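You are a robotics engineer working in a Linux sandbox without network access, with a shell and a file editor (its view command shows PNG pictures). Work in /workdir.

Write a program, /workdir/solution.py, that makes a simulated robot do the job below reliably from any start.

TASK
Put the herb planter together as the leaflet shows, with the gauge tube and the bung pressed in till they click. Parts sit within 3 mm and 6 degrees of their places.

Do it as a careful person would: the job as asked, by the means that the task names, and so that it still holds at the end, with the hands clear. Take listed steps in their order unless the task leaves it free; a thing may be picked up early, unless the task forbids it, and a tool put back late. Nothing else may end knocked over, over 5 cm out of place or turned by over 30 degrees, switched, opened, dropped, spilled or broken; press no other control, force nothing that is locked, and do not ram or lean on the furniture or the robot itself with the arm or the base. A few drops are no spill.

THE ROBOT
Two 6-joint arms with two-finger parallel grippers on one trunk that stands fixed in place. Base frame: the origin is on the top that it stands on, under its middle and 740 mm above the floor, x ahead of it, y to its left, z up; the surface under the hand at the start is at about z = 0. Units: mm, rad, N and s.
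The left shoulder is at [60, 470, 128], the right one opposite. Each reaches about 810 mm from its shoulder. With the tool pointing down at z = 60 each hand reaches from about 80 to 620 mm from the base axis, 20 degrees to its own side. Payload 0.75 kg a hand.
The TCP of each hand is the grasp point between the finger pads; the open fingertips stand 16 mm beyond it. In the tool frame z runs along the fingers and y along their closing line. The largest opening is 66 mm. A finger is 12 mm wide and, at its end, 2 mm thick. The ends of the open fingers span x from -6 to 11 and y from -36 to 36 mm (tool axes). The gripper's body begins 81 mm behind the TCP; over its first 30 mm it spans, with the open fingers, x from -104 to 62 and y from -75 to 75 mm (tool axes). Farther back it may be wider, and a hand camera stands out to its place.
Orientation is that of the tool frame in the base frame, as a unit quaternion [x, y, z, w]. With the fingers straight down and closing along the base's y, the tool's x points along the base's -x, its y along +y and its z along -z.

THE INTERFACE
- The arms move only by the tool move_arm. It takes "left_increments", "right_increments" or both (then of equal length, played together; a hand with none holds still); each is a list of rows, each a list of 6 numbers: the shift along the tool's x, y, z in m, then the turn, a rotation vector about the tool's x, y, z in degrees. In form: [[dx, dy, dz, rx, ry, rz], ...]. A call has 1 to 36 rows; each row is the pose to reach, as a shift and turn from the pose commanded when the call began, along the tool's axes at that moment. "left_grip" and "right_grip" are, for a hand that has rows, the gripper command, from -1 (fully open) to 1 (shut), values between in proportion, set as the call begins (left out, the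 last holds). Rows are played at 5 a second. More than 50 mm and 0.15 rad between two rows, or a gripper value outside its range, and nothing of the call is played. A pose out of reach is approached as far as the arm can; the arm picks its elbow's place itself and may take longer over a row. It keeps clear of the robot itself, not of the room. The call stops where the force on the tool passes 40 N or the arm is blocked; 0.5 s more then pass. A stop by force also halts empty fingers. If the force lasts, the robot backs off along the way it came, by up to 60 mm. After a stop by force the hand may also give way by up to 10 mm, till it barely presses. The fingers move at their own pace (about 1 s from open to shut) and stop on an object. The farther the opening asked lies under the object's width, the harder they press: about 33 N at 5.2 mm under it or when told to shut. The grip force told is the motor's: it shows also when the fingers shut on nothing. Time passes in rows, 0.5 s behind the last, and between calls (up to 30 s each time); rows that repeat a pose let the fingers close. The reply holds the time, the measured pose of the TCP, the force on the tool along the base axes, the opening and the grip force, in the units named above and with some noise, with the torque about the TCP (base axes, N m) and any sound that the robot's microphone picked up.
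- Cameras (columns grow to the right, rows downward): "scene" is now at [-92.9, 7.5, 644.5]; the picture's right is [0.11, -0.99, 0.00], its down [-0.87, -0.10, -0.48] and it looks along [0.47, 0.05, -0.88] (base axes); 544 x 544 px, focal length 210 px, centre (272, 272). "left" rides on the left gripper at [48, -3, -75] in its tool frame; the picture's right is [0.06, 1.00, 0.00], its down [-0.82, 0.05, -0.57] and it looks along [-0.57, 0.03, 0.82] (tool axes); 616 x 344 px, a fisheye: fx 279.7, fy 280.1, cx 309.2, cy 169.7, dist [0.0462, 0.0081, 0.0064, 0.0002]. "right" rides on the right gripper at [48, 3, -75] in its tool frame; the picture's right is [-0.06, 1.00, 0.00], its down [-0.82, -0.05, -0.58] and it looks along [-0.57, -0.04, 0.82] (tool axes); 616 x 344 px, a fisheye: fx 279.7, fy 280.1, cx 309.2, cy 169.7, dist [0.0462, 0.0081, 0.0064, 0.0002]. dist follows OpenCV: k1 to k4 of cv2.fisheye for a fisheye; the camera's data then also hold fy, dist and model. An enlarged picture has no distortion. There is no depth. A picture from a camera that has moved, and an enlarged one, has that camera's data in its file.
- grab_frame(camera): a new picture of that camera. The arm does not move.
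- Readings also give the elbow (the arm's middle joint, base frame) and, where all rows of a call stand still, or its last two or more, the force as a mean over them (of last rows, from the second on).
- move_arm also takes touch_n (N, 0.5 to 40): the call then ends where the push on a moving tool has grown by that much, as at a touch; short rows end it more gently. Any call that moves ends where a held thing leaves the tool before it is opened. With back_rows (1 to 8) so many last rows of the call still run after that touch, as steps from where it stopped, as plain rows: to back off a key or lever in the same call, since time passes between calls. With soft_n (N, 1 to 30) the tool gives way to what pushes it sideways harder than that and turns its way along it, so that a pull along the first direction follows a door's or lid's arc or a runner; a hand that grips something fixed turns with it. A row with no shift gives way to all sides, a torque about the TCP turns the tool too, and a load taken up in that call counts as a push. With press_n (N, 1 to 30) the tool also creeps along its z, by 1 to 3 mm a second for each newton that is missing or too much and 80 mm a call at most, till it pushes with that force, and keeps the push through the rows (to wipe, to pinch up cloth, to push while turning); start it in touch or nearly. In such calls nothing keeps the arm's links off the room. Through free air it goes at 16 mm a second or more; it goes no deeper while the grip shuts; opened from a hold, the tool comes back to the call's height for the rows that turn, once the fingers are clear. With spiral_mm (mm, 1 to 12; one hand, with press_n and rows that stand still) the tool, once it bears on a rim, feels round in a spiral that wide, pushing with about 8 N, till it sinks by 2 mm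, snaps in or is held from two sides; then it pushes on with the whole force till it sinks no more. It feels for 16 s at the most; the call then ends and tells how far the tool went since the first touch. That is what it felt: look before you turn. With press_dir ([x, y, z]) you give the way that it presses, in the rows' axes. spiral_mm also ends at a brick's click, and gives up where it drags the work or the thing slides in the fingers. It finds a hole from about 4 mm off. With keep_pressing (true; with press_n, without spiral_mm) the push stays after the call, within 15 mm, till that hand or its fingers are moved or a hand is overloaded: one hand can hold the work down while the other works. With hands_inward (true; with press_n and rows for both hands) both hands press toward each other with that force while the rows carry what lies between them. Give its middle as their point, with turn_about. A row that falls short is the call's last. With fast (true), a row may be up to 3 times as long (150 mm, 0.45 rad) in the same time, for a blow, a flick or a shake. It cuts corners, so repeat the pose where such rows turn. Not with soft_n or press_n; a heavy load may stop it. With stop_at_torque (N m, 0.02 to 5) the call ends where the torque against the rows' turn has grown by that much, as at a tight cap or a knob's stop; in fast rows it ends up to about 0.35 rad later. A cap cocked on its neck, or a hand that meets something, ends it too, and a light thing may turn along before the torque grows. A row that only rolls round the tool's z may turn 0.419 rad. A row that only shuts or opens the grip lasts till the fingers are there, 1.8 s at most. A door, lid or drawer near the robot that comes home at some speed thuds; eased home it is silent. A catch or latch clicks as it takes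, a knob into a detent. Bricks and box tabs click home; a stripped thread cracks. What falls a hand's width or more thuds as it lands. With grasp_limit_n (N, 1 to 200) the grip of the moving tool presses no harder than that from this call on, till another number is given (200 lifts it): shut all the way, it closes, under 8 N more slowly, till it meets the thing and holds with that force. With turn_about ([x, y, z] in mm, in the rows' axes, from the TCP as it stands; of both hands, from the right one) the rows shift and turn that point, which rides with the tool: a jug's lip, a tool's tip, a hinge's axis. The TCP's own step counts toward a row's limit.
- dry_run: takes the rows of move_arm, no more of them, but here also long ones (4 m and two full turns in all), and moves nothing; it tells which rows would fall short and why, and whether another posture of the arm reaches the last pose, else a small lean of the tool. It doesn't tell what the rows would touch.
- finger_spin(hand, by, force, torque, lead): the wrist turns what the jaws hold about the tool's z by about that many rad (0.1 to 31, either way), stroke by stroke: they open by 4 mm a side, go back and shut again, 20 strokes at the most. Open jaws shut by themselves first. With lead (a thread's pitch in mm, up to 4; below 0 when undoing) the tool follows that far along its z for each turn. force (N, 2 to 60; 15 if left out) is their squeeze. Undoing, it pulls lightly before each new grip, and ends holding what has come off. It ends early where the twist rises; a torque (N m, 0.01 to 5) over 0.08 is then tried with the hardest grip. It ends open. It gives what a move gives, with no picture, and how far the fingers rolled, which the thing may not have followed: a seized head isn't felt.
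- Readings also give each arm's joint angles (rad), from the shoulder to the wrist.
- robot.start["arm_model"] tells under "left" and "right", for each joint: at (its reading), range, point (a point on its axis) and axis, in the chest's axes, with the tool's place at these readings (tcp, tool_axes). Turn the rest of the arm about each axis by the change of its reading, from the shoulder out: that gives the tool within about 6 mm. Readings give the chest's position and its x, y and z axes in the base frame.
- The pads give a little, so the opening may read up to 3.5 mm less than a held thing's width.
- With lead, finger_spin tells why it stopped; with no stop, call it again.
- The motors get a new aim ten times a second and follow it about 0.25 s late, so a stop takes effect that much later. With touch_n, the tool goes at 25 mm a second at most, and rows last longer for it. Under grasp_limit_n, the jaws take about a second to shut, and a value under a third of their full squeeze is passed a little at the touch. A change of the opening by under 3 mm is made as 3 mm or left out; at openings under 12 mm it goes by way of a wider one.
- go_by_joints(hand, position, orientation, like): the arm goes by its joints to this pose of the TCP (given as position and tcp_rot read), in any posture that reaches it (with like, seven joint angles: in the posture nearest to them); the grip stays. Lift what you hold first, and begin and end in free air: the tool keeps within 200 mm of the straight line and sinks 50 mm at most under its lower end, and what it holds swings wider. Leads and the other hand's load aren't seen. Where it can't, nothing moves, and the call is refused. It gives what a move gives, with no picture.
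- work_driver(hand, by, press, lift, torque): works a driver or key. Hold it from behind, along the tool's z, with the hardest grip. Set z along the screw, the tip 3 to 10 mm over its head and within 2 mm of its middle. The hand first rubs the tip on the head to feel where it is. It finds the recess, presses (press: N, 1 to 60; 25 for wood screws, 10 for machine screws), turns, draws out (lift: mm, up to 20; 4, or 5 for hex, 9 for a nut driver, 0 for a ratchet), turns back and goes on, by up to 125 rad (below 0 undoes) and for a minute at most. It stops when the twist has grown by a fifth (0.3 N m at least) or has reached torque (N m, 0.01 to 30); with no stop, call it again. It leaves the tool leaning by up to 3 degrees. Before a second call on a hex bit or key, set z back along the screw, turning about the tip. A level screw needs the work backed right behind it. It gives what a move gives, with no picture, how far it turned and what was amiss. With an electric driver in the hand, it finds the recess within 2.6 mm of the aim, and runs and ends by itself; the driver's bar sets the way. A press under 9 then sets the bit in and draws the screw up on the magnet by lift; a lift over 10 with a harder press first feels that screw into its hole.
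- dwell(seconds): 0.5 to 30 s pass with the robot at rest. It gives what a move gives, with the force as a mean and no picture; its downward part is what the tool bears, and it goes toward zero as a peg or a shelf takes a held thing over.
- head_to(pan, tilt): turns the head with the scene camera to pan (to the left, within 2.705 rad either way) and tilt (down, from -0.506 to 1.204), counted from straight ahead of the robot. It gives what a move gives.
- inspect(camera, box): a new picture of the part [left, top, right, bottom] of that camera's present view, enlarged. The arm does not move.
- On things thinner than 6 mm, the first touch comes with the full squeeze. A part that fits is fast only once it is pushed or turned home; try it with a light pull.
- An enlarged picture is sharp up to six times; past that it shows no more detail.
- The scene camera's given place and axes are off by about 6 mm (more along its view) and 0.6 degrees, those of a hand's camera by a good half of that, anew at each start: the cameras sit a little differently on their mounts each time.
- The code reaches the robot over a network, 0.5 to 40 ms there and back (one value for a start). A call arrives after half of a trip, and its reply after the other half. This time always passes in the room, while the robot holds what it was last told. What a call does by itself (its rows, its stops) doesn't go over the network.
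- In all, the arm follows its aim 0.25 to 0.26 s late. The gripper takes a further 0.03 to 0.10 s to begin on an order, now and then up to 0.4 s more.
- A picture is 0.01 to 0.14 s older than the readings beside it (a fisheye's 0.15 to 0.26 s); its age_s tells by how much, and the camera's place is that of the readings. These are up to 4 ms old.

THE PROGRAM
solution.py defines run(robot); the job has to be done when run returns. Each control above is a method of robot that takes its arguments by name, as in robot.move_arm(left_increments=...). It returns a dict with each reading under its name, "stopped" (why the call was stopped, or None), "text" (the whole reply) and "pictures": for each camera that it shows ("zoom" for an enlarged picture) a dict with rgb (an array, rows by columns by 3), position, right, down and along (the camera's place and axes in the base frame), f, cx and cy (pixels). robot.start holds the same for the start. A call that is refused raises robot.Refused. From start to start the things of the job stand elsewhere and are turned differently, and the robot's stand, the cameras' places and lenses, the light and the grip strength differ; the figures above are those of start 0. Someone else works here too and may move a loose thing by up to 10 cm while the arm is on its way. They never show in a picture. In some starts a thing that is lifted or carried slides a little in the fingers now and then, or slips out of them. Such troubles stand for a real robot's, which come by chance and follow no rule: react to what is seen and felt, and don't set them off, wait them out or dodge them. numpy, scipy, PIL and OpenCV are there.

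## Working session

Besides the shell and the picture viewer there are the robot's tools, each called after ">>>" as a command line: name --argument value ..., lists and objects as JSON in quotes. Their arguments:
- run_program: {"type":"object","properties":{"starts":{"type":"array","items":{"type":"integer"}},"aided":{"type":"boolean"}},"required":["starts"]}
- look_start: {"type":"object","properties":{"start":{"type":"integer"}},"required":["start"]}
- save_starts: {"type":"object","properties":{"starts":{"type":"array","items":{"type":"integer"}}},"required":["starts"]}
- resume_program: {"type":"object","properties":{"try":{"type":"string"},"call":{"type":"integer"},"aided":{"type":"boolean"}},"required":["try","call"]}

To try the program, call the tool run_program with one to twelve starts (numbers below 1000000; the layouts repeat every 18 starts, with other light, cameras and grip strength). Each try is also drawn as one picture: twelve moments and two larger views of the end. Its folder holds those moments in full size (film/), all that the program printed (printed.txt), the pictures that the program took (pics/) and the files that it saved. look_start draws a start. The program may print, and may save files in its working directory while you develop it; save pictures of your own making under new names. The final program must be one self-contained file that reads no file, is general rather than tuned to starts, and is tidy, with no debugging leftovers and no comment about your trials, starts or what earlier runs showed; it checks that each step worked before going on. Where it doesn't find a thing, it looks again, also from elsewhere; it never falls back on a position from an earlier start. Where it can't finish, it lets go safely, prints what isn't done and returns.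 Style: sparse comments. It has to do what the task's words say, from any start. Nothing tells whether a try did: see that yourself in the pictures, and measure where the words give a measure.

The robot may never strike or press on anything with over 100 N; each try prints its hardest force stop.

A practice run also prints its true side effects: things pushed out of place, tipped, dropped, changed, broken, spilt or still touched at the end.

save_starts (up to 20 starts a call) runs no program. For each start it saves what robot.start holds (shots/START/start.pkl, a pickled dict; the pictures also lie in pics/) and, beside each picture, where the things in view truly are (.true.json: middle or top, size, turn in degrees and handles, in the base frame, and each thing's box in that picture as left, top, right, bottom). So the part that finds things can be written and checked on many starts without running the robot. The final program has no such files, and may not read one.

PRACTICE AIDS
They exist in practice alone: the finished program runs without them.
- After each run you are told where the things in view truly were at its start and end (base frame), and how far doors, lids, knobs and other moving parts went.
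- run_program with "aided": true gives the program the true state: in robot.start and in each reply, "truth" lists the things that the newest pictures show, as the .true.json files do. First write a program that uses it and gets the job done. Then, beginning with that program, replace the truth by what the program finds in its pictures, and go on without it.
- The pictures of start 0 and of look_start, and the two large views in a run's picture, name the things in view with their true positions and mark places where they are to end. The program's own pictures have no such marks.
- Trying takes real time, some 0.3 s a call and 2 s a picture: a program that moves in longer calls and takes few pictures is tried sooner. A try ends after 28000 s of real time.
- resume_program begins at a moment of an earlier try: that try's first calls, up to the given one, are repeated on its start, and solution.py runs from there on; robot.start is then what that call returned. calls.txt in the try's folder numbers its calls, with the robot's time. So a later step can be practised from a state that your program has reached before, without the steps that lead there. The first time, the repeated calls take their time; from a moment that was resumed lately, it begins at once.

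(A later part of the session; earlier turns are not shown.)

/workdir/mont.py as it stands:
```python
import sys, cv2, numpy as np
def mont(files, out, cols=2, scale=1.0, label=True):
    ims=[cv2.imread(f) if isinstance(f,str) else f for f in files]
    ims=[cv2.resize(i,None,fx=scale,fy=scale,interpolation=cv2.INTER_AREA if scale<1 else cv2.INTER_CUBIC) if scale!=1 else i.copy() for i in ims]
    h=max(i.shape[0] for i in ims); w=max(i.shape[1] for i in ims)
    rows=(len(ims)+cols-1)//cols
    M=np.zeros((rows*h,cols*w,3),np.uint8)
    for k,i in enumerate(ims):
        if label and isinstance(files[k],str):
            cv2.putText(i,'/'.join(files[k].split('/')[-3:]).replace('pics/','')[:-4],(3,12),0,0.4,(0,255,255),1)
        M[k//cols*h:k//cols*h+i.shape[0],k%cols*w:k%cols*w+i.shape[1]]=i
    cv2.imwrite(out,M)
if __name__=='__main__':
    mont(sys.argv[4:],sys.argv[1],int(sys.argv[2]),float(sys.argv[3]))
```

```bash
cd /workdir && cat dev/b_vision.py
```

```text
# ---------------------------------------------------------------- pictures

OPPONENT = np.array([[1 / 3, 1, 0.5], [1 / 3, -1, 0.5], [1 / 3, 0, -1]], np.float32)
MAT = np.array([128, 136, 118], np.float32)
# Mean, spread and correlations of each material in log brightness, red against green and yellow against blue.
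COLOURS = (
    ("mat", (-0.17, -0.069, 0.090), (0.26, 0.022, 0.024), (0.1, -0.3, 0.09)),
    ("deck", (0.15, -0.045, -0.022), (0.09, 0.020, 0.024), (0.0, 0.0, 0.08)),
    ("deck", (-0.40, -0.055, -0.010), (0.25, 0.024, 0.030), (0.0, 0.0, 0.08)),
    ("well", (-0.54, -0.007, 0.100), (0.23, 0.022, 0.032), (0.0, -0.3, 0.53)),
    ("wood", (0.17, 0.129, 0.289), (0.25, 0.054, 0.061), (-0.2, -0.3, 0.83)),
    ("white", (0.47, -0.005, 0.035), (0.09, 0.028, 0.040), (0.0, 0.0, 0.40)),
    ("grey", (0.10, 0.010, 0.110), (0.18, 0.032, 0.045), (-0.1, -0.4, 0.54)),
    ("red", (-0.39, 0.943, 0.570), (0.29, 0.233, 0.130), (-0.4, -0.4, 0.97)),
    ("green", (-0.20, -0.443, 0.195), (0.30, 0.085, 0.050), (0.1, -0.5, -0.27)),
    ("green", (-1.15, -0.380, 0.340), (0.25, 0.130, 0.070), (0.0, 0.0, 0.00)),
    ("yellow", (-0.21, 0.217, 0.830), (0.32, 0.070, 0.106), (-0.4, -0.1, 0.66)),
    ("leaf", (-0.75, -0.424, 0.497), (0.41, 0.135, 0.137), (0.2, 0.2, -0.41)),
    ("soil", (-0.67, 0.133, 0.189), (0.33, 0.035, 0.028), (0.2, 0.0, 0.32)),
    ("blue", (-0.35, -0.233, -0.375), (0.35, 0.055, 0.081), (-0.4, -0.4, 0.85)),
    ("orange", (-0.42, 0.637, 0.697), (0.33, 0.126, 0.079), (-0.4, -0.2, 0.86)),
    ("black", (-1.3, 0.0, 0.03), (0.25, 0.04, 0.06), (0.0, 0.0, 0.3)),
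)
# Other colours that may show where a material is, and how much they count.
KIN = {"white": {"grey": 0.75, "well": 0.3}, "glass": {"deck": 1, "white": 0.7, "grey": 0.7, "well": 0.7},
       "leaf": {"green": 0.5, "soil": 0.5}, "wood": dict.fromkeys(("yellow", "orange", "blue", "leaf", "soil"), 0.5)}


def classify(colour):
    """For each material, how likely (0 to 255) each pixel shows it."""
    level = colour[..., :1] + 15
    tone = np.concatenate([np.log(level / 142), colour[..., 1:] / level], -1)
    density = {"glass": 0}
    for material, mean, spread, (a, b, c) in COLOURS:
        whiten = inv(np.linalg.cholesky(np.array([[1, a, b], [a, 1, c], [b, c, 1]]) * np.outer(spread, spread)))
        miss = cv2.transform(tone, np.c_[whiten, -whiten @ mean])
        fall = cv2.pow(1 + cv2.transform(miss * miss, np.full((1, 3), 0.2)), -4)
        density[material] = density.get(material, 0) + float(np.linalg.det(whiten)) * fall
    total = (sum(density.values()) + 0.05) / 255
    return {material: ((value + sum(k * density[m] for m, k in KIN.get(material, {}).items())) / total).astype(np.uint8)
            for material, value in density.items()}


def sample(image, pixels):
    rows = pixels.reshape(len(pixels), -1, 2).astype(np.float32)
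    out = np.concatenate([cv2.remap(image, rows[k:k + 30000], None, cv2.INTER_LINEAR) for k in range(0, len(rows), 30000)])
    return out.reshape(pixels.shape[:-1] + image.shape[2:])


class Picture:
    """A picture balanced on the mat's colour. jaws is (tool pose in the camera's frame, opening)."""

    def __init__(self, data, pose, world, mat=MAT, jaws=None):
        self.pose = pose
        self.focal = np.array([data["f"], data.get("fy", data["f"])], np.float32)
        self.centre = np.array([data["cx"], data["cy"]], np.float32) - 0.5
        self.bend = data.get("dist")
        self.rgb = data["rgb"]
        self.jaws = jaws and (jaws[0], fingers(jaws[1]))
        floor = box(np.arange(0, 560, 10), np.arange(-600, 600, 10), [0])
        floor = floor[self.shows(world, floor)]
        if len(floor) > 60:
            mat = np.median(sample(self.rgb, self.project(carry(inv(pose), floor))), 0) + 1
        self.mat = mat
        self.colour = cv2.GaussianBlur((self.rgb * (MAT / mat)).astype(np.float32) @ OPPONENT, (0, 0), 0.8)
        self.odds = classify(self.colour)

    def project(self, points):
        """Pixels of points given in the camera's frame."""
        if self.bend is None:
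            scale = 1 / np.maximum(points[..., 2], 1)
        else:
            r = np.hypot(points[..., 0], points[..., 1]) + 1e-6
            angle = np.arctan2(r, points[..., 2])
            scale = angle * np.polyval([*self.bend[::-1], 1], angle * angle) / r
        return self.centre + self.focal * points[..., :2] * scale[..., None]

    def shows(self, world, points, camera=None):
        """Which points of the base frame are in the picture and hidden by nothing."""
        camera = self.pose if camera is None else camera
        pixels = self.project(carry(inv(camera), points))
        seen = ((pixels > 5) & (pixels < np.array(self.rgb.shape[1::-1]) - 6)).all(1)
        screens = [(SHAPES[name], T, -0.8) for name, T in world.items()]
        if self.jaws:
            screens.append((self.jaws[1], camera @ self.jaws[0], 1.5))
        for shape, T, margin in screens:
            seen[seen] = ~shape.hides(carry(inv(T), points[seen]), spot(inv(T), camera[:3, 3]), margin)
        return seen

    def masked(self, world, names):
        """A copy in which the named things show neither white nor glass."""
        mask = np.ones(self.rgb.shape[:2], np.uint8)
        for name in set(names) & set(world):
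            T = inv(self.pose) @ world[name]
            points, _, faces = outline(SHAPES[name], inv(T)[:3, 3], 2.5)
            cv2.fillPoly(mask, [self.project(carry(T, points[faces == 0])).round().astype(np.int32)], 0)
        mask, other = cv2.erode(mask, np.ones((3, 3), np.uint8)), copy.copy(self)
        other.odds = {**self.odds, **{material: self.odds[material] * mask for material in ("white", "glass")}}
        return other


def outline(shape, eye, step):
    """Points and directions along the outline of each face as seen from eye, and their faces."""
    points, ways, faces = [], [], []
    for index, (material, corners) in enumerate(shape.faces):
        if material == "leaf":
            continue
        rays = unit(corners - eye)
        axis = unit(rays.mean(0))
        across = unit(np.cross(axis, [0.36, 0.48, 0.8] if abs(axis @ [0.36, 0.48, 0.8]) < 0.9 else [1, 0, 0]))
        image = rays @ np.c_[across, np.cross(axis, across)] / np.maximum(rays @ axis, 0.05)[:, None]
        ring = corners[cv2.convexHull((1000 * image).astype(np.float32), returnPoints=False)[:, 0]]
        sides = np.roll(ring, -1, 0) - ring
        ends = np.r_[0, np.cumsum(norm(sides, axis=1))]
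        count = int(np.clip(ends[-1] / step, 16, 90))
        marks = (np.arange(count) + 0.5) * ends[-1] / count
        k = np.searchsorted(ends, marks) - 1
        points.append(ring[k] + unit(sides[k]) * (marks - ends[k])[:, None])
        ways.append(unit(sides[k]) * (-1 if material == "hole" else 1))
        faces += [index] * count
    return np.vstack(points), np.vstack(ways), np.array(faces)


def trace(picture, camera, world, name, reach):
    """Look for a thing's edges within reach (mm) of where they should be.

    Returns the outline points, how a twist of the thing moves them, how far off (pixels) and how clear each edge is.
    """
    shape, T = SHAPES[name], inv(camera) @ world[name]
    points, ways, faces = outline(shape, inv(T)[:3, 3], 2.5)
    seen = picture.shows(world, carry(world[name], points), camera)
    if seen.sum() < 6:
        return None
    points, ways, faces = points[seen], ways[seen], faces[seen]
    local = carry(T, points)
    pixels = picture.project(local)
    slopes = (picture.project(local[:, None] + 0.1 * T[:3, :3].T) - pixels[:, None]) / 0.1
    along = unit(np.einsum("nk,nkj->nj", ways, slopes))
    outward = along[:, ::-1] * [1, -1]
    gain = np.einsum("nkj,nj->nk", slopes, outward)
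    width = np.clip(reach * norm(gain, axis=1), 2.5, 70)
    steps = np.arange(-int(width.max()) - 4, int(width.max()) + 5)
    line = pixels[:, None] + steps[:, None] * outward[:, None]
    strip = sum(sample(picture.colour, line + k * along[:, None]) for k in (-1.5, 0, 1.5)) / 3
    slope = norm((strip[:, 4:-2] - strip[:, 2:-4]) * [1, 0.8, 0.8], axis=2)
    alike = np.zeros(strip.shape[:2])
    for index in np.unique(faces):
        material = shape.faces[index][0]
        odds = sample(picture.odds[shape.faces[0][0] if material == "hole" else material], line[faces == index]) / 255
        alike[faces == index] = 0.5 + 0.5 * odds if material == "glass" else np.sqrt(odds)
    clear = (slope / (slope + 8) * (0.1 + 0.9 * alike[:, :-6]) * (1 - 0.5 * alike[:, 6:]))[:, 1:-1]
    steps = steps[4:-4]
    inside = ((line > 3) & (line < np.array(picture.rgb.shape[1::-1]) - 4)).all(2)[:, 4:-4]
    peaks = (slope[:, 1:-1] >= slope[:, :-2]) & (slope[:, 1:-1] > slope[:, 2:]) & (abs(steps) <= width[:, None]) & inside
    clear = clear * peaks
    k = (clear * np.exp(-1.5 * (steps / width[:, None]) ** 2)).argmax(1)
    a, b, c = (slope[np.arange(len(k)), k + j] for j in range(3))
    miss = steps[k] + np.clip(0.5 * (a - c) / np.minimum(a - 2 * b + c, -1e-6), -0.5, 0.5)
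    return points, np.c_[gain, np.cross(points, gain)], miss, clear[np.arange(len(k)), k], width, faces


def adjust(pictures, names, model, spread, reaches, start=0.0):
    """Fit x, with the given spread about zero, so that the named things' edges match the pictures.

    model(x) gives the cameras' poses and the world. Returns x and, for each picture and thing, (support, points seen).
    """
    spread = np.asarray(spread, float)
    x = np.zeros(len(spread)) + start
    for reach in reaches:
        cameras, world = model(x)
        nudged = [model(x + 0.01 * row) for row in np.diag(spread)]
        rows, misses, clears, widths, support = [], [], [], [], {}
        for k, picture in enumerate(pictures):
            for name in names:
                found = trace(picture, cameras[k], world, name, reach)
                support[k, name] = 0, 0
                if found is None:
                    continue
                _, moves, miss, clear, width, _ = found
                change = inv(world[name]) @ cameras[k] @ inv([c[k] for c, _ in nudged]) @ [w[name] for _, w in nudged]
                rates = np.c_[change[:, :3, 3], (change[:, [2, 0, 1], [1, 2, 0]] - change[:, [1, 2, 0], [2, 0, 1]]) / 2] / 0.01
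                rows.append(moves @ rates.T)
                misses.append(miss)
                clears.append(clear * min(1, 120 / len(miss)))
                widths.append(width)
                support[k, name] = np.mean(np.minimum(1, clear / 0.35) / (1 + (2.5 * miss / width) ** 4)), len(miss)
        if not rows:
            break
        rows, miss, clear, noise = np.vstack(rows), np.hstack(misses), np.hstack(clears), np.hstack(widths) / 4
        step = np.zeros(len(x))
        for round_ in (2, 1.5, 1, 1):
            weight = clear / noise ** 2 / (1 + ((miss - rows @ step) / (round_ * noise)) ** 2)
            step = np.linalg.solve((rows.T * weight) @ rows + np.eye(len(x)), rows.T @ (weight * miss) - x / spread)
        x = x + step * spread
    return x, support


def stitch(whole, tiles):
    """One large picture from the scene camera's whole view and enlarged parts of it."""
    data = {"f": 720.0, "cx": 680.0, "cy": 480.0}

    def warp(source, image):
        scale = data["f"] / source["f"]
        matrix = np.c_[scale * np.eye(2), [data[c] - 0.5 - scale * (source[c] - 0.5) for c in ("cx", "cy")]]
        return cv2.warpAffine(image, matrix, (1360, 1100), flags=cv2.INTER_CUBIC)

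    base = warp(whole, whole["rgb"].astype(np.float32))
    data["rgb"] = base.copy()
    for tile in tiles:
        part = warp(tile, tile["rgb"].astype(np.float32))
        inner = warp(tile, np.pad(np.ones(np.subtract(tile["rgb"].shape[:2], 8), np.float32), 4)) > 0.9
        data["rgb"][inner] = part[inner] * np.median((base[inner][::50] + 1) / (part[inner][::50] + 1), 0)
    data["rgb"] = data["rgb"].clip(0, 255).astype(np.uint8)
    return data


# ---------------------------------------------------------------- finding things

FLATS = ("leaflet", "tank", "deck", "gauge board", "seedling board")
# The tilts (degrees) at which each part can rest.
POSTURES = {"float": (0, 90), "tube": (0, 92, 180), "bung": (0, 90, 180), **dict.fromkeys(POTS, (0, 77, 90))}


def probes(name):
    """Groups of points (material, points, weight): on the thing its material shows, beside it not."""
    shape = SHAPES[name]
    material, corners = shape.faces[0]
    if name == "leaflet":
        def front(xs, ts):
            return np.array([[x, 96 * t - 96, 265 * t] for x in xs for t in ts])
        return [(material, front(np.linspace(-195, 195, 8), (0.04, 0.2, 0.5)), 1),
                (material, np.r_[front((-225, 225), (0.05, 0.2, 0.35)), front(np.linspace(-190, 190, 6), [-0.06])], -1)]
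    if not shape.profile:
        x, y, z = corners.max(0)
        inner = box(np.linspace(6 - x, x - 6, 11), (6 - y, 0, y - 6), [z])
        outer = np.r_[box(np.linspace(-x, x, 6) * 0.9, (-y - 8, y + 8), [z]), box((-x - 8, x + 8), (-y / 2, 0, y / 2), [z])]
        if name == "deck":
            holes = np.array(list(HOLES.values()))
            inner = inner[(norm(inner[:, None, :2] - holes[:, :2], axis=2) > holes[:, 2] + 3).all(1)]
            return [(material, inner, 1), (material, outer, -0.5), (material, holes * [1, 1, 0] + z * UP, -0.5)]
        well = [(material, lathe([(15.3, 25), (15.3, 20)], SEATS["float"], 12), -0.4)] if name == "tank" else []
        return [(material, inner, 1), (material, outer, -1), *well]
    groups, spots = [], ((0.2, -0.6), (0, 0), (0.2, 0.6)) if name == "bung" else ((0.6, -0.7), (0.9, 0), (0.6, 0.7))
    for material, profile in shape.profile:
        radii, heights = np.transpose(profile)
        zs = np.linspace(heights[0], heights[-1], 2 * int(1 + (heights[-1] - heights[0]) // 16) + 1)[1::2]
        rings = [(np.interp(z, heights, radii), z) for z in zs]
        weight = {"glass": 0.1, "white": 0.4}[material] if name == "tube" else 1 / len(shape.profile)
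        if material == "leaf":
            groups.append((material, lathe([(6, z) for z in zs], sides=3), weight))
            continue
        groups.append((material, np.array([[r * c, r * s, z] for r, z in rings for c, s in spots]), weight))
        groups.append((material, np.array([[0, s * (r + 3.5), z] for r, z in rings for s in (-1, 1)]), -0.6 * weight))
    return groups


def facing(picture, name, poses):
    """Round parts turned about their axes so that their x looks at the camera."""
    if name not in PARTS:
        return poses
    eye = np.einsum("...ij,...i->...j", poses[..., :3, :3], picture.pose[:3, 3] - poses[..., :3, 3])
    return poses @ spin(2, np.arctan2(eye[..., 1], eye[..., 0]))


def colour_scores(picture, name, poses):
    T = (inv(picture.pose) @ facing(picture, name, poses)).astype(np.float32)
    return sum(weight / 255 * sample(picture.odds[material], picture.project(carry(T, points.astype(np.float32)))).mean(1)
               for material, points, weight in probes(name))


def agreement(picture, world, name, T):
    """How well the colours fit what can be seen of a thing at T, 1 at best."""
    T, total, most = facing(picture, name, T), 0, 0.05
    for material, points, weight in probes(name):
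        points = carry(T, points)
        seen = picture.shows({**world, name: T} if weight < 0 and name in PARTS else world, points)
        odds = sample(picture.odds[material], picture.project(carry(inv(picture.pose), points))[None])[0] / 255
        total += weight * np.mean(odds * seen)
        most += max(weight, 0) * seen.mean()
    return max(0, total / most)


def ground(world, xy, margin=0.0):
    """The height of what a thing at xy would rest on."""
    height = np.zeros(len(xy))
    for name in set(world) & set(FLATS[1:]):
        local = carry(inv(world[name]), np.c_[xy, height])[:, :2]
        top = 3 if name == "tank" else SHAPES[name].high[2]
        over = (abs(local) < SHAPES[name].high[:2] + margin).all(1)
        height = np.maximum(height, over * (world[name][2, 3] + top))
    return height


def heart(name):
    """The middle of a thing without its leaves."""
    return np.array([0, 0, 26.0]) if name in POTS else SHAPES[name].middle


def resting(name, tilt):
    """The pose of a thing that rests at this tilt (degrees) on z = 0, its middle over the origin."""
    T = spin(1, np.radians(tilt)) @ shift(-heart(name))
    solid = np.vstack([corners for material, corners in SHAPES[name].faces if material != "leaf"])
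    return shift(-UP * (carry(T, solid)[:, 2].min() if tilt else T[2, 3])) @ T


def guesses(picture, world, name, area):
    """The poses within area (x and y ranges) whose colours fit best, unlike each other."""
    step = 8 if name in FLATS else 5 if name in POTS else 2.5
    xy = box(*[np.arange(*limits, step) for limits in area], [0])[:, :2]
    key = {"float": "red", "tube": "white"}.get(name, SHAPES[name].faces[0][0])
    radius = {"leaflet": 100, "bung": 6, "float": 40}.get(name, 30)
    near = cv2.dilate(cv2.blur(picture.odds[key], (3, 3)), np.ones((int(
        2 * radius * picture.focal[0] / norm(picture.pose[:3, 3] - [*xy.mean(0), 0])) + 1,) * 2, np.uint8))
    found = []
    for tilt in POSTURES.get(name, [0]):
        places = np.c_[xy, 0 * xy[:, 0] if name in FLATS else ground(world, xy, -3 if tilt % 180 else 4)]
        rest = resting(name, tilt)
        tops = places + spot(rest, heart(name)) + 8 * UP
        good = sample(near, picture.project(carry(inv(picture.pose), tops))[:, None])[:, 0] > 110
        places = places[good][picture.shows({k: world[k] for k in ("leaflet", "stand") if k in world}, tops[good])]
        turns = (np.radians(np.arange(-126, -53, 4)) if name == "leaflet" else np.arange(60) * np.pi / 30 if name in FLATS
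                 else np.arange(32) * np.pi / 16 if tilt % 180 else [0])
        for turn in turns if len(places) else ():
            poses = shift(places) @ (spin(2, turn) @ rest)
            score = colour_scores(picture, name, poses)
            found += [(score[k], tilt, poses[k]) for k in np.argsort(-score)[:6]]
    found.sort(key=lambda entry: -entry[0])
    sockets = {"tube": [(0, 0, 9.8)], "bung": [(0, 70, 9), (0, -70, 9)]}.get(name, ()) if "gauge board" in world else ()
    chosen = [(None, world["gauge board"] @ shift(socket)) for socket in sockets]
    ends = box([0], [0], [0, 60]) if name in PARTS else box([-100, 100], [0], [0])
    for score, tilt, T in found:
        alike = [other for lean, other in chosen if lean == tilt]
        if (score > max(0.1, found[0][0] - 0.5) and len(alike) < (2 if tilt % 180 == 0 and name in PARTS else 5)
                and all(norm(carry(T - other, ends), axis=1).max() > 4 * step for other in alike)):
            chosen.append((tilt, T))
    return [T for _, T in chosen]


def refine(pictures, world, name, T, spread, reaches):
    """Move a thing from T so that its edges match. spread is for x, y, z, tilt and turn. Returns (support, pose)."""
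    centre = shift(spot(T, heart(name)))

    def model(x):
        return [p.pose for p in pictures], {**world, name: centre @ twist(x) @ inv(centre) @ T}
    x, support = adjust(pictures, [name], model, np.array(spread)[[0, 0, 1, 2, 2, 3]] + 1e-4, reaches)
    shares, counts = np.minimum(list(support.values()), 60).T
    return shares @ counts / (counts.sum() + 8), model(x)[1][name]


def locate(pictures, world, name, area, known=(), lift=0.0):
    """The best (score, pose) of a thing in the first picture, among the known poses and a search of the area."""
    world, best = without(world, name), (0.0, None)
    for T in [*known, *(guesses(pictures[0], world, name, area) if area else ())]:
        if name in FLATS:
            support, T = refine(pictures, world, name, T, (15, lift, 0, 0.1), (20, 14, 9, 6, 4, 3))
        else:
            lying = 30 < tilt_of(T) < 150
            reaches = np.array([8, 6, 4, 3, 2, 2]) * (1 if name in POTS else 0.7)
            support, T = refine(pictures, world, name, T, (5, 1 + lift, 0.07 if lying else 0.01, 0.2), reaches)
        score = support * np.sqrt(agreement(pictures[0], world, name, T))
        apart = name not in FLATS[3:] or all(norm((T - world[k])[:2, 3]) > 70 for k in set(world) & set(FLATS[3:]))
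        if score > best[0] and apart:
            best = score, T
    return best
```

```bash
cd /workdir && cat dev/t4.py && cat dev/off.py && cat dev/s13.py
```

```text
import pickle
NAMES={'planter tank':'tank','planter deck':'deck','basil seedling':'basil','chive seedling':'chive','cress seedling':'cress','level float':'float','gauge tube':'tube','filler bung':'bung','planter leaflet':'leaflet','gauge board':'gauge board','seedling board':'seedling board'}
def run(robot):
    arms=[Arm(robot,'left'),Arm(robot,'right')]
    tr={NAMES[t['name']]:t for t in robot.start['truth']}
    world={'stand':np.eye(4)}
    if 'leaflet' not in tr: tr['leaflet']=dict(centre=[470,0,133],yaw=-88,tilt=0,size=[420,193,265])
    for n,t in tr.items():
        c=np.array(t['centre']); world[n]=flat(c[0],c[1],np.radians(t['yaw']),c[2]-t['size'][2]/2)
    balls=hand_balls(66); out=[]
    def go(a,q,w=35):
        why=a.sweep(route(a,world,q,balls,w))
        if why: print(why,[l for l in a.reply['text'].split('\n') if 'reach' in l or 'stop' in l])
    for a in arms: go(a,a.rest)
    robot.head_to(pan=0,tilt=1.05)
    def survey():
        pic=robot.grab_frame(camera='scene')['pictures']['scene']; pics=[pic]
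        for u,v,s in ((-.36,0,.37),(.36,0,.37),(-.45,.55,.46),(.45,.55,.46)):
            f=pic['f']; pics.append(robot.inspect(camera='scene',box=np.clip([272+f*(u-s),272+f*(v-s),272+f*(u+s),272+f*(v+s)],0,544).astype(int).tolist())['pictures']['zoom'])
        return pics
    out.append(dict(kind='survey',pics=survey()))
    rng=np.random.default_rng(0)
    marks=np.vstack([carry(world['tank'],slab(135,47,8,[60],8)),carry(world['deck'],slab(135,47,8,[13],8)),carry(world['deck'],np.array([[x,y,13] for x,y,r in HOLES.values()]))])
    def snap(a,kind,zoom=None):
        a.wait(1)
        if zoom is None: r=robot.grab_frame(camera=a.name); p=r['pictures'][a.name]
        else: r=robot.inspect(camera=a.name,box=zoom); p=r['pictures']['zoom']
        out.append(dict(kind=kind,arm=a.name,q=a.q.copy(),aim=a.aim.copy(),pic=p,opening=a.opening,truth=r['truth'],force=a.force))
    for a in arms:
        N=6000; c=marks.mean(0)
        T=shift(np.c_[rng.uniform(60,400,N),c[1]+a.side*rng.uniform(-30,280,N),rng.uniform(90,190,N)])@spin(2,rng.uniform(-np.pi,np.pi,N))@spin(1,np.pi-rng.uniform(0,0.9,N))@spin(2,rng.uniform(-np.pi,np.pi,N))
        T=T[a.slack(T)>0.05]; q=a.joints(T); T=T[a.room(world,q,balls,45)>=44]
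        X=carry(inv(T@a.mount),marks); th=np.arctan2(np.hypot(X[...,0],X[...,1]),X[...,2]); uv=X[...,:2]*(th/np.hypot(X[...,0],X[...,1]))[...,None]
        seen=(abs(uv[...,0])<0.95)&(uv[...,1]>-0.56)&((uv[...,1]<-0.15+0.3*abs(uv[...,0]))|((abs(uv[...,0])<0.3)&(uv[...,1]<0.55)))
        ray=(T@a.mount)[:,None,:3,3]-marks; seen&=(unit(ray)[...,2]>0.6)&(norm(ray,axis=-1)<380)
        sc=seen.mean(1); T=T[sc>=min(0.55,np.sort(sc)[-25])]; q=a.joints(T); W=np.array([2,2,1.5,1,1,.6]); sel=[int(np.argmin(norm((q-np.median(q,0))*W,axis=1)))]
        for k in range(5): sel.append(int(np.argmax(np.min([norm((q-q[s])*W,axis=1) for s in sel],0))))
        todo=sel[1:]; cur=sel[0]
        while True:
            go(a,q[cur]); snap(a,'calib')
            if not todo: break
            cur=min(todo,key=lambda s:norm((q[s]-q[cur])*W)); todo.remove(cur)
        for n in (POTS if a.side>0 else PARTS[:3]):
            c=np.array(tr[n]['centre'])
            T=shift(c+[0,0,50 if tr[n]['tilt']<30 and n!='bung' else 30])@spin(2,rng.uniform(-np.pi,np.pi,200))@spin(1,np.pi-rng.uniform(0,0.6,200))@spin(2,rng.uniform(-np.pi,np.pi,200))@shift([-10,0,-55])
            T=T[a.slack(T)>0.05]; q=a.joints(T); q=q[a.room(world,q,balls,25)>=22]
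            if len(q): go(a,q[0],25); snap(a,n,[160,0,460,200])
        go(a,a.rest); snap(a,'jaws',[160,60,460,260])
    out.append(dict(kind='survey',pics=survey()[:0] if 0 else []))
    for e in out:
        for p in e.get('pics',[])+([e['pic']] if 'pic' in e else []): p['rgb']=cv2.imencode('.png',p['rgb'])[1]
    pickle.dump(out,open('data.pkl','wb'))
import pickle,glob,sys,time
exec(open('/workdir/dev/a_core.py').read()); exec(open('/workdir/dev/b_vision.py').read())
np.set_printoptions(precision=2,suppress=True,linewidth=200)
NAMES={'planter tank':'tank','planter deck':'deck','basil seedling':'basil','chive seedling':'chive','cress seedling':'cress','level float':'float','gauge tube':'tube','filler bung':'bung','planter leaflet':'leaflet','gauge board':'gauge board','seedling board':'seedling board'}
def load(n):
    d=pickle.load(open(sorted(glob.glob(f'/workdir/runs/0[01][019]_start{n}/data.pkl'))[-1],'rb'))
    for e in d:
        for p in e.get('pics',[])+([e['pic']] if 'pic' in e else []): p['rgb']=cv2.imdecode(p['rgb'],1)
    tr={}
    for e in d:
        for t in e.get('truth',[]): tr.setdefault(NAMES[t['name']],t)
    for f in glob.glob(f'/workdir/shots/{n%18}/pics/*scene.true.json'):
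        import json
        j=json.load(open(f)); j=j if isinstance(j,list) else j.get('things',j.get('truth'))
        for t in j:
            if t['name'] in NAMES: tr.setdefault(NAMES[t['name']],t)
    return d,tr
def truepose(n,t,flip=False):
    c=np.array(t['centre'],float); h=SHAPES[n].high[2]
    if t['tilt']<30: return flat(c[0],c[1],np.radians(t['yaw']),round(t['foot_top_z'][0]))
    return shift(c)@spin(2,np.radians(t['yaw']+(90 if flip else -90)))@spin(1,np.radians(t['tilt']))@shift([0,0,-h/2])
def draw(pic,world,names=None,sc=1,camera=None,col=(0,0,255)):
    im=cv2.resize(np.ascontiguousarray(pic.rgb[...,::-1].astype(np.uint8)),None,fx=sc,fy=sc,interpolation=cv2.INTER_CUBIC)
    C=pic.pose if camera is None else camera
    for n in names or world:
        if not SHAPES[n].faces: continue
        T=inv(C)@world[n]; P=outline(SHAPES[n],inv(T)[:3,3],2.5)[0]; P=P[pic.shows(world,carry(world[n],P),C)]
        for u in pic.project(carry(T,P)): cv2.circle(im,tuple(np.round(((u+0.5)*sc-0.5)*8).astype(int).tolist()),int(4*sc),col,-1,cv2.LINE_AA,3)
    return im
def grid(ims,cols,out,size=None):
    if size: ims=[cv2.resize(i,size,interpolation=cv2.INTER_AREA) for i in ims]
    H=max(i.shape[0] for i in ims); W=max(i.shape[1] for i in ims)
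    ims=[np.pad(i,((0,H-i.shape[0]),(0,W-i.shape[1]),(0,0))) for i in ims]
    while len(ims)%cols: ims.append(ims[0]*0)
    cv2.imwrite(out,np.vstack([np.hstack(ims[i:i+cols]) for i in range(0,len(ims),cols)]))
class R0: pass
def arms_of(n):
    r=R0(); r.start=pickle.load(open(f'/workdir/shots/{n%18}/start.pkl','rb')); A={k:Arm(r,k) for k in('left','right')}
    for a in A.values(): a.shoulder=np.array([60,470*a.side,128.])
    return A
def nominal(a,e):
    M=inv(a.links(e['q'])[2])@camera_pose(e['pic']); M[:3,3]=48,-3*a.side,-75; return M
def views(n):
    "scene picture and all hand pictures with their calibrated poses"
    d,tr=load(n); A=arms_of(n); cal=pickle.load(open('/workdir/tmp/cal1.pkl','rb')); B=pickle.load(open('/workdir/tmp/ba18.pkl' if n<27 else '/workdir/tmp/ba27.pkl','rb'))[n]
    p=d[0]['pics']; data=stitch(p[0],p[1:3]); sc=Picture(data,B['scene'],{'stand':np.eye(4)}); V=iter(B['views']); out=[]
    for e in d[1:]:
        if e['kind'] in('survey','jaws'): continue
        a=A[e['arm']]; x=cal[n,e['arm']]; M=nominal(a,e)@twist(x[:6]); y=x[12:]
        P=shift(y[:3]+a.shoulder)@twist([0,0,0,y[3],y[4],0])@shift(-a.shoulder)@a.links(e['q']+x[6:12])[2]@M
        if e['kind']=='calib': P=next(V)['pose']
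        j=(inv(M),66); pic=Picture(e['pic'],P,B['world'],out[-1].mat if out else MAT,j); pic.kind=e['kind']; pic.arm=e['arm']; out.append(pic)
    return sc,out,dict(B['world']),tr
exec(open('/workdir/dev/off.py').read())
W=pickle.load(open('tmp/w2.pkl','rb')); B={**pickle.load(open('tmp/ba18.pkl','rb')),**pickle.load(open('tmp/ba27.pkl','rb'))}
MULTI=1
for n in map(int,sys.argv[1:]):
    d,tr=load(n); p=d[0]['pics']; t0=time.time(); world={'stand':np.eye(4)}; pic=Picture(stitch(p[0],p[1:3]),B[n]['scene'],world); line=''; hp=views(n)[1] if MULTI else 0
    for k in FLATS+POTS+('bung','float','tube'):
        t1=time.time(); ps=[pic.masked(world,('tank','leaflet','float')) if k=='tube' else pic]; sc,T=locate(ps,world,k,((300,720) if k=='leaflet' else (-20,560),(-480,480)))
        if MULTI and k in PARTS and T is not None:
            c=spot(T,heart(k)); near=sorted([q for q in hp if q.kind=='calib' and q.shows({},c[None])[0]],key=lambda q:norm(q.pose[:3,3]-c))[:2]
            sc,T=locate(ps+near,world,k,((c[0]-80,c[0]+80),(c[1]-80,c[1]+80)),[T],4 if near else 0)
        if T is None: line+=f' {k[:4]} NONE'; continue
        world[k]=T; h=heart(k); e=norm(spot(T,h)-spot(W[n][k],h)); ax=2 if k in PARTS else 0; c=T[:3,ax]@W[n][k][:3,ax]; ang=np.degrees(np.arccos(np.clip(abs(c) if 'board' in k else c,-1,1)))
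        line+=f' {k[:2]} {sc:.2f}'+(f' [!{e:.0f}mm {ang:.0f}deg]' if e>(7 if k in FLATS else 3) or ang>6 else '')+(f'({time.time()-t1:.0f}s)' if n==18 else '')
    print(n,line,round(time.time()-t0),'s',flush=True); cv2.imwrite(f'tmp/s{n}.png',draw(pic,world)[300:800,200:1160])
```

View /workdir/start0/pics/000_scene.png

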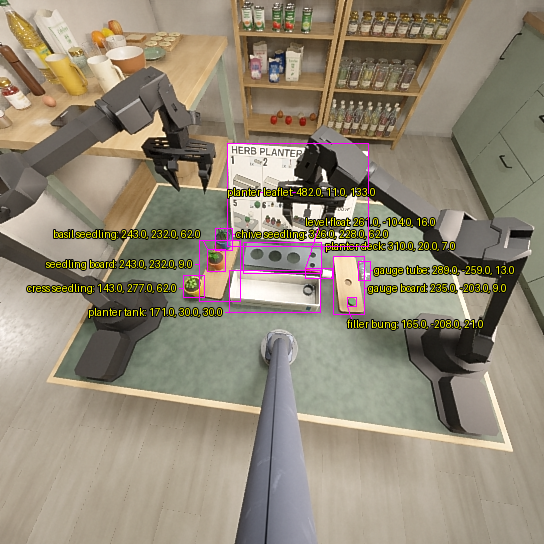

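```bash
cd /workdir && ls runs/011_start30 runs/011_start30/* | head -60; cat runs/011_start30/calls.txt | head -20; cat dev/s6.py; cat dev/s7.py; cat dev/s5.py
```

```text
runs/011_start30/calls.txt
runs/011_start30/data.pkl
runs/011_start30/film.png
runs/011_start30/printed.txt
runs/011_start30/solution.py

runs/011_start30:
calls.txt
data.pkl
film
film.png
pics
printed.txt
solution.py

runs/011_start30/film:
00_0s.png
01_6s.png
02_14s.png
03_20s.png
04_38s.png
05_44s.png
06_58s.png
07_63s.png
08_79s.png
09_84s.png
10_99s.png
11_103s.png

runs/011_start30/pics:
000_left.json
000_left.png
000_right.json
000_right.png
000_scene.json
000_scene.png
005_scene.json
005_scene.png
006_zoom.json
006_zoom.png
007_zoom.json
007_zoom.png
008_zoom.json
008_zoom.png
009_zoom.json
009_zoom.png
012_left.json
012_left.png
016_left.json
016_left.png
020_left.json
020_left.png
023_left.json
023_left.png
027_left.json
027_left.png
030_left.json
030_left.png
034_zoom.json
034_zoom.png
1 2.0 s move_arm
2 5.7 s move_arm
3 6.8 s head_to
4 6.8 s grab_frame
5 6.8 s inspect
6 6.8 s inspect
7 6.8 s inspect
8 6.9 s inspect
9 10.7 s move_arm
10 11.4 s move_arm
11 11.4 s grab_frame
12 13.5 s move_arm
13 14.2 s move_arm
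14 14.2 s grab_frame
15 19.8 s move_arm
16 20.5 s move_arm
17 20.5 s grab_frame
18 23.2 s move_arm
19 23.9 s move_arm
20 23.9 s grab_frame
exec(open('/workdir/dev/s5.py').read().replace("if __name__=='__main__':","if 0:"))
def fit2(a,V,f,sp):
    Q=np.array([v['q'] for v in V]); P=np.array([v['pose'] for v in V]); M=V[0]['M']; G=grav(a,Q)
    W=[np.linalg.cholesky(inv(inv(v['H']/4+1e-6*np.eye(6))+np.diag([.15**2]*3+[.0006**2]*3))).T for v in V]
    sp=np.r_[[3]*3+[.005]*3,[.01,.006,.006,.033,.03,.04],sp]
    def raw(x):
        x=x*sp; T=f(a,Q,x[6:12],x[12:],G)@M@twist(x[:6]); return np.array([untwist(t) for t in inv(P)@T])
    r=least_squares(lambda x:np.r_[np.concatenate([w@e for w,e in zip(W,raw(x))]),x],np.zeros(len(sp)),loss='soft_l1',f_scale=2)
    return r.cost+0.5*np.linalg.slogdet(r.jac.T@r.jac)[1],r.x*sp,raw(r.x),r.cost
def radial(a,Q,o,y,G):
    return shift(y[:3])@shift(np.c_[np.cos(Q[:,0]),np.sin(Q[:,0]),0*Q[:,0]]*y[3])@a.links(Q+o)[2]
def tcp(a,Q,o,y,G):
    T=a.links(Q+o)[2]; T0=a.links(Q+o*[1,1,1,0,0,0])[2]; T[:,:3,3]+=y[3]*(T0[:,:3,3]-T[:,:3,3]); return shift(y[:3])@T
def lens(a,Q,o,y,G):
    e,w,t=a.links(Q+o); return shift(y[:3])@shift(y[3]*unit(e[:,:3,3]-a.shoulder)+y[4]*e[:,:3,2])@t
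def wristoff(a,Q,o,y,G):
    q=Q+o; e,w,t=a.links(q); return shift(y[:3])@w@spin(2,q[:,3])@spin(1,q[:,4])@twist([y[3],y[4],0,y[5],0,0])@spin(2,q[:,5])@shift(HAND*UP)
Ms={'shift':(lambda a,Q,o,y,G:shift(y)@a.links(Q+o)[2],[5,2,1]),
 'tilt':(lambda a,Q,o,y,G:shift(y[:3]+a.shoulder)@twist([0,0,0,y[3],y[4],0])@shift(-a.shoulder)@a.links(Q+o)[2],[5,2,1,.004,.004]),
 'radial':(radial,[5,2,1,3]),'tcp':(tcp,[5,2,1,.5]),'lens':(lens,[5,2,1,2,2]),'wrist':(wristoff,[5,2,1,2,2,.005]),
 'sag':(lambda a,Q,o,y,G:shift(y[:3])@a.links(Q+o+G*[0,y[3],y[4],0,0,0])[2],[5,2,1,.002,.002])}
for k,(f,sp) in Ms.items():
    R=[fit2(A[an],V,f,sp) for n,an,V in sets]; raw=np.vstack([r[2] for r in R]); X=np.array([r[1] for r in R]); far=raw[:,:3]+np.cross(raw[:,3:],[0,0,150])
    print(k,round(sum(r[0] for r in R)),round(sum(r[3] for r in R)),'far',np.median(abs(far),0)*1.48,'mean',(X[:,12:]/sp).mean(0),'std',(X[:,12:]/sp).std(0),flush=True)
    if k=='shift': print(X.mean(0)[:6]*[1,1,1,57,57,57],X.std(0)[:6]*[1,1,1,57,57,57],X.std(0)[6:12]*57); print(np.corrcoef(X[:,6:].T))
exec(open('/workdir/dev/s6.py').read().split("for k,(f,sp) in Ms")[0])
f,sp=Ms['tilt']; cal={}
for n,an,V in sets: cal[n,an]=fit2(A[an],V,f,sp)[1]
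pickle.dump(cal,open('tmp/cal1.pkl','wb'))
ims=[]
for n in (18,21,23):
    d,tr=load(n)
    for e in d:
        if e['kind']=='jaws':
            a=A[e['arm']]; M=nominal(a,e)@twist(cal[n,e['arm']][:6]); p=Picture(e['pic'],M,MAT); SHAPES['j']=fingers(e['opening'])
            p.rgb=(255*(p.rgb/255.)**0.6).astype(np.uint8)
            ims.append(draw(p,{'j':np.eye(4)},sc=1.5)[180:620]); print(e['opening'])
grid(ims,2,'tmp/a.png')
exec(open('/workdir/dev/off.py').read())
B={**pickle.load(open('tmp/ba18.pkl','rb')),**pickle.load(open('tmp/ba27.pkl','rb'))}
A=arms_of(18)
def grav(a,q):
    # gravity torque shapes (Nm) with rough masses
    def U(q):
        e,w,t=a.links(q); return 9.81e-3*(0.8*(e[...,2,3]+128)/2+0.75*(e[...,2,3]+w[...,2,3])/2+0.75*(w[...,2,3]*0.6+0.4*t[...,2,3]))
    return np.stack([(U(q+1e-4*r)-U(q))/1e-4 for r in np.eye(6)],-1)
def fit(a,V,terms,show=False):
    Q=np.array([v['q'] for v in V]); L=np.array([v['aim']-v['q'] for v in V]); G=grav(a,Q); P=np.array([v['pose'] for v in V]); M=V[0]['M']
    W=[np.linalg.cholesky(inv(inv(v['H']/4+1e-6*np.eye(6))+np.diag([.15**2]*3+[.0006**2]*3))).T for v in V]
    feats=[np.eye(6)[j]*np.ones((len(Q),1))*.03 for j in range(6)]
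    for t,js,s in terms:
        for j in js:
            f={'lin':Q[:,j]-[0,0,1.7,0,1.4,0][j],'sin':np.sin(Q[:,j]),'cos':np.cos(Q[:,j]),'g':G[:,j],'lag':np.sign(L[:,j]),'sg':np.sign(G[:,j])}[t]; feats.append(np.eye(6)[j]*f[:,None]*s)
    F=np.array(feats)
    def raw(x):
        T=shift(x[6:9]*1.0)@a.links(Q+np.tensordot(x[9:],F,1))[2]@M@twist(x[:6]*([3]*3+[.006]*3)); return np.array([untwist(t) for t in inv(P)@T])
    r=least_squares(lambda x:np.r_[np.concatenate([w@e for w,e in zip(W,raw(x))]),x],np.zeros(9+len(F)),loss='soft_l1',f_scale=2)
    ev=r.cost+0.5*np.linalg.slogdet(r.jac.T@r.jac)[1]
    return ev,r.x,raw(r.x),Q,G,L
sets=[(n,an,[v for v in B[n]['views'] if v['arm']==an]) for n in B for an in('left','right')]
cands={'none':[], 'g':[('g',[1,2],.003),('g',[3,4],.02)], 'lin':[('lin',range(6),.01)], 'lag':[('lag',range(6),.004)], 'sg':[('sg',range(1,5),.005)],
 'sincos':[('sin',range(6),.01),('cos',range(6),.01)]}
if __name__=='__main__':
  for k,t in cands.items():
    R=[fit(A[an],V,t) for n,an,V in sets[::2]]; raw=np.vstack([r[2] for r in R]); X=np.array([r[1] for r in R])
    print(k,round(sum(r[0] for r in R)),'rms',np.median(abs(raw),0)[:3]*1.48,np.degrees(np.median(abs(raw),0)[3:])*1.48,'\n    mean',X.mean(0)[6:],'\n    std',X.std(0)[6:],flush=True)
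```

```bash
cd /workdir && python3 mont.py tmp/a.png 3 0.55 tmp/s18.png tmp/s19.png tmp/s20.png tmp/s21.png tmp/s22.png tmp/s23.png tmp/s24.png tmp/s25.png tmp/s26.png tmp/s27.png tmp/s28.png tmp/s29.png tmp/s30.png tmp/s31.png tmp/s32.png tmp/s33.png tmp/s34.png tmp/s35.png; cat runs/008_start12/printed.txt | head -80; cat dev/t3.py
```

```text
["stopped in row 14 (right hand): the force on the tool changed by as much as was asked; the commanded pose now lies on the row's line, as far along as the tool got"]
['stops so far: 1, the hardest at 45 N', 'stopped in row 3 (right hand): the force on the tool passed its limit at 45 N (the readings are from after the stop); the commanded pose is now the measured one']
['stops so far: 1, the hardest at 45 N']
['stops so far: 1, the hardest at 45 N']
['stops so far: 1, the hardest at 45 N']
['stops so far: 2, the hardest at 50 N', 'stopped in row 9 (right hand): the force on the tool passed its limit at 50 N (the readings are from after the stop); the commanded pose is now the measured one']
['stops so far: 2, the hardest at 50 N']
['stops so far: 2, the hardest at 50 N']
def run(robot):
    np.set_printoptions(linewidth=200,suppress=True,precision=1)
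    L,R=Arm(robot,'left'),Arm(robot,'right')
    park(R)
    log=[]
    def show(tag):
        log.append(f"{tag:10s} cmd {R.cmd[:3,3]} at {R.T[:3,3]} qerr {(ik(R.cmd,-1)-ik(R.T,-1))*1000} F {R.r['right_contact_force']} t {R.r['clock']} {R.r['stopped']}")
    P=pose(tool_R(60,0),[120,-130,100])
    def sh(d): Q=R.cmd.copy(); Q[:3,3]+=d; return Q
    R.go(pose(tool_R(60,0),[120,-130,200])); R.go(P,step=10); show('down')
    R.go(R.cmd,hold=5); show('hold')
    for d in ([1,0,0],[-1,0,0],[0,1,0],[0,-1,0],[0,0,1],[0,0,-1]):
        for k in range(5): R.go(sh(np.array(d)*(1.5 if d[2] else 1))); show(str(d))
    for k in range(3): R.go(sh([0,0,-10]),step=3); show('slow')
    R.go(R.cmd,grip=1,hold=5); show('shut')
    R.go(sh([0,0,-75]),step=5,touch_n=4); show('touch'); log.append(R.r['text'])
    R.go(R.cmd,hold=2); show('hold')
    R.go(sh([0,0,10]),step=3); show('up')
    R.go(sh([0,0,20]),step=3); show('up')
    R.go(sh([0,0,-22]),step=3); show('dn')
    for k in range(10): R.go(sh([0,0,-3]),step=1); show('dn')
    R.go(sh([0,0,30]),step=3); show('up')
    R.go(R.cmd,hold=15,press_n=30); show('press'); log.append(R.r['text'])
    R.cmd=R.T
    R.go(R.cmd,hold=2); show('hold')
    R.go(sh([0,0,40]),step=3); show('up')
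    open('log.txt','w').write('\n'.join(log))
```

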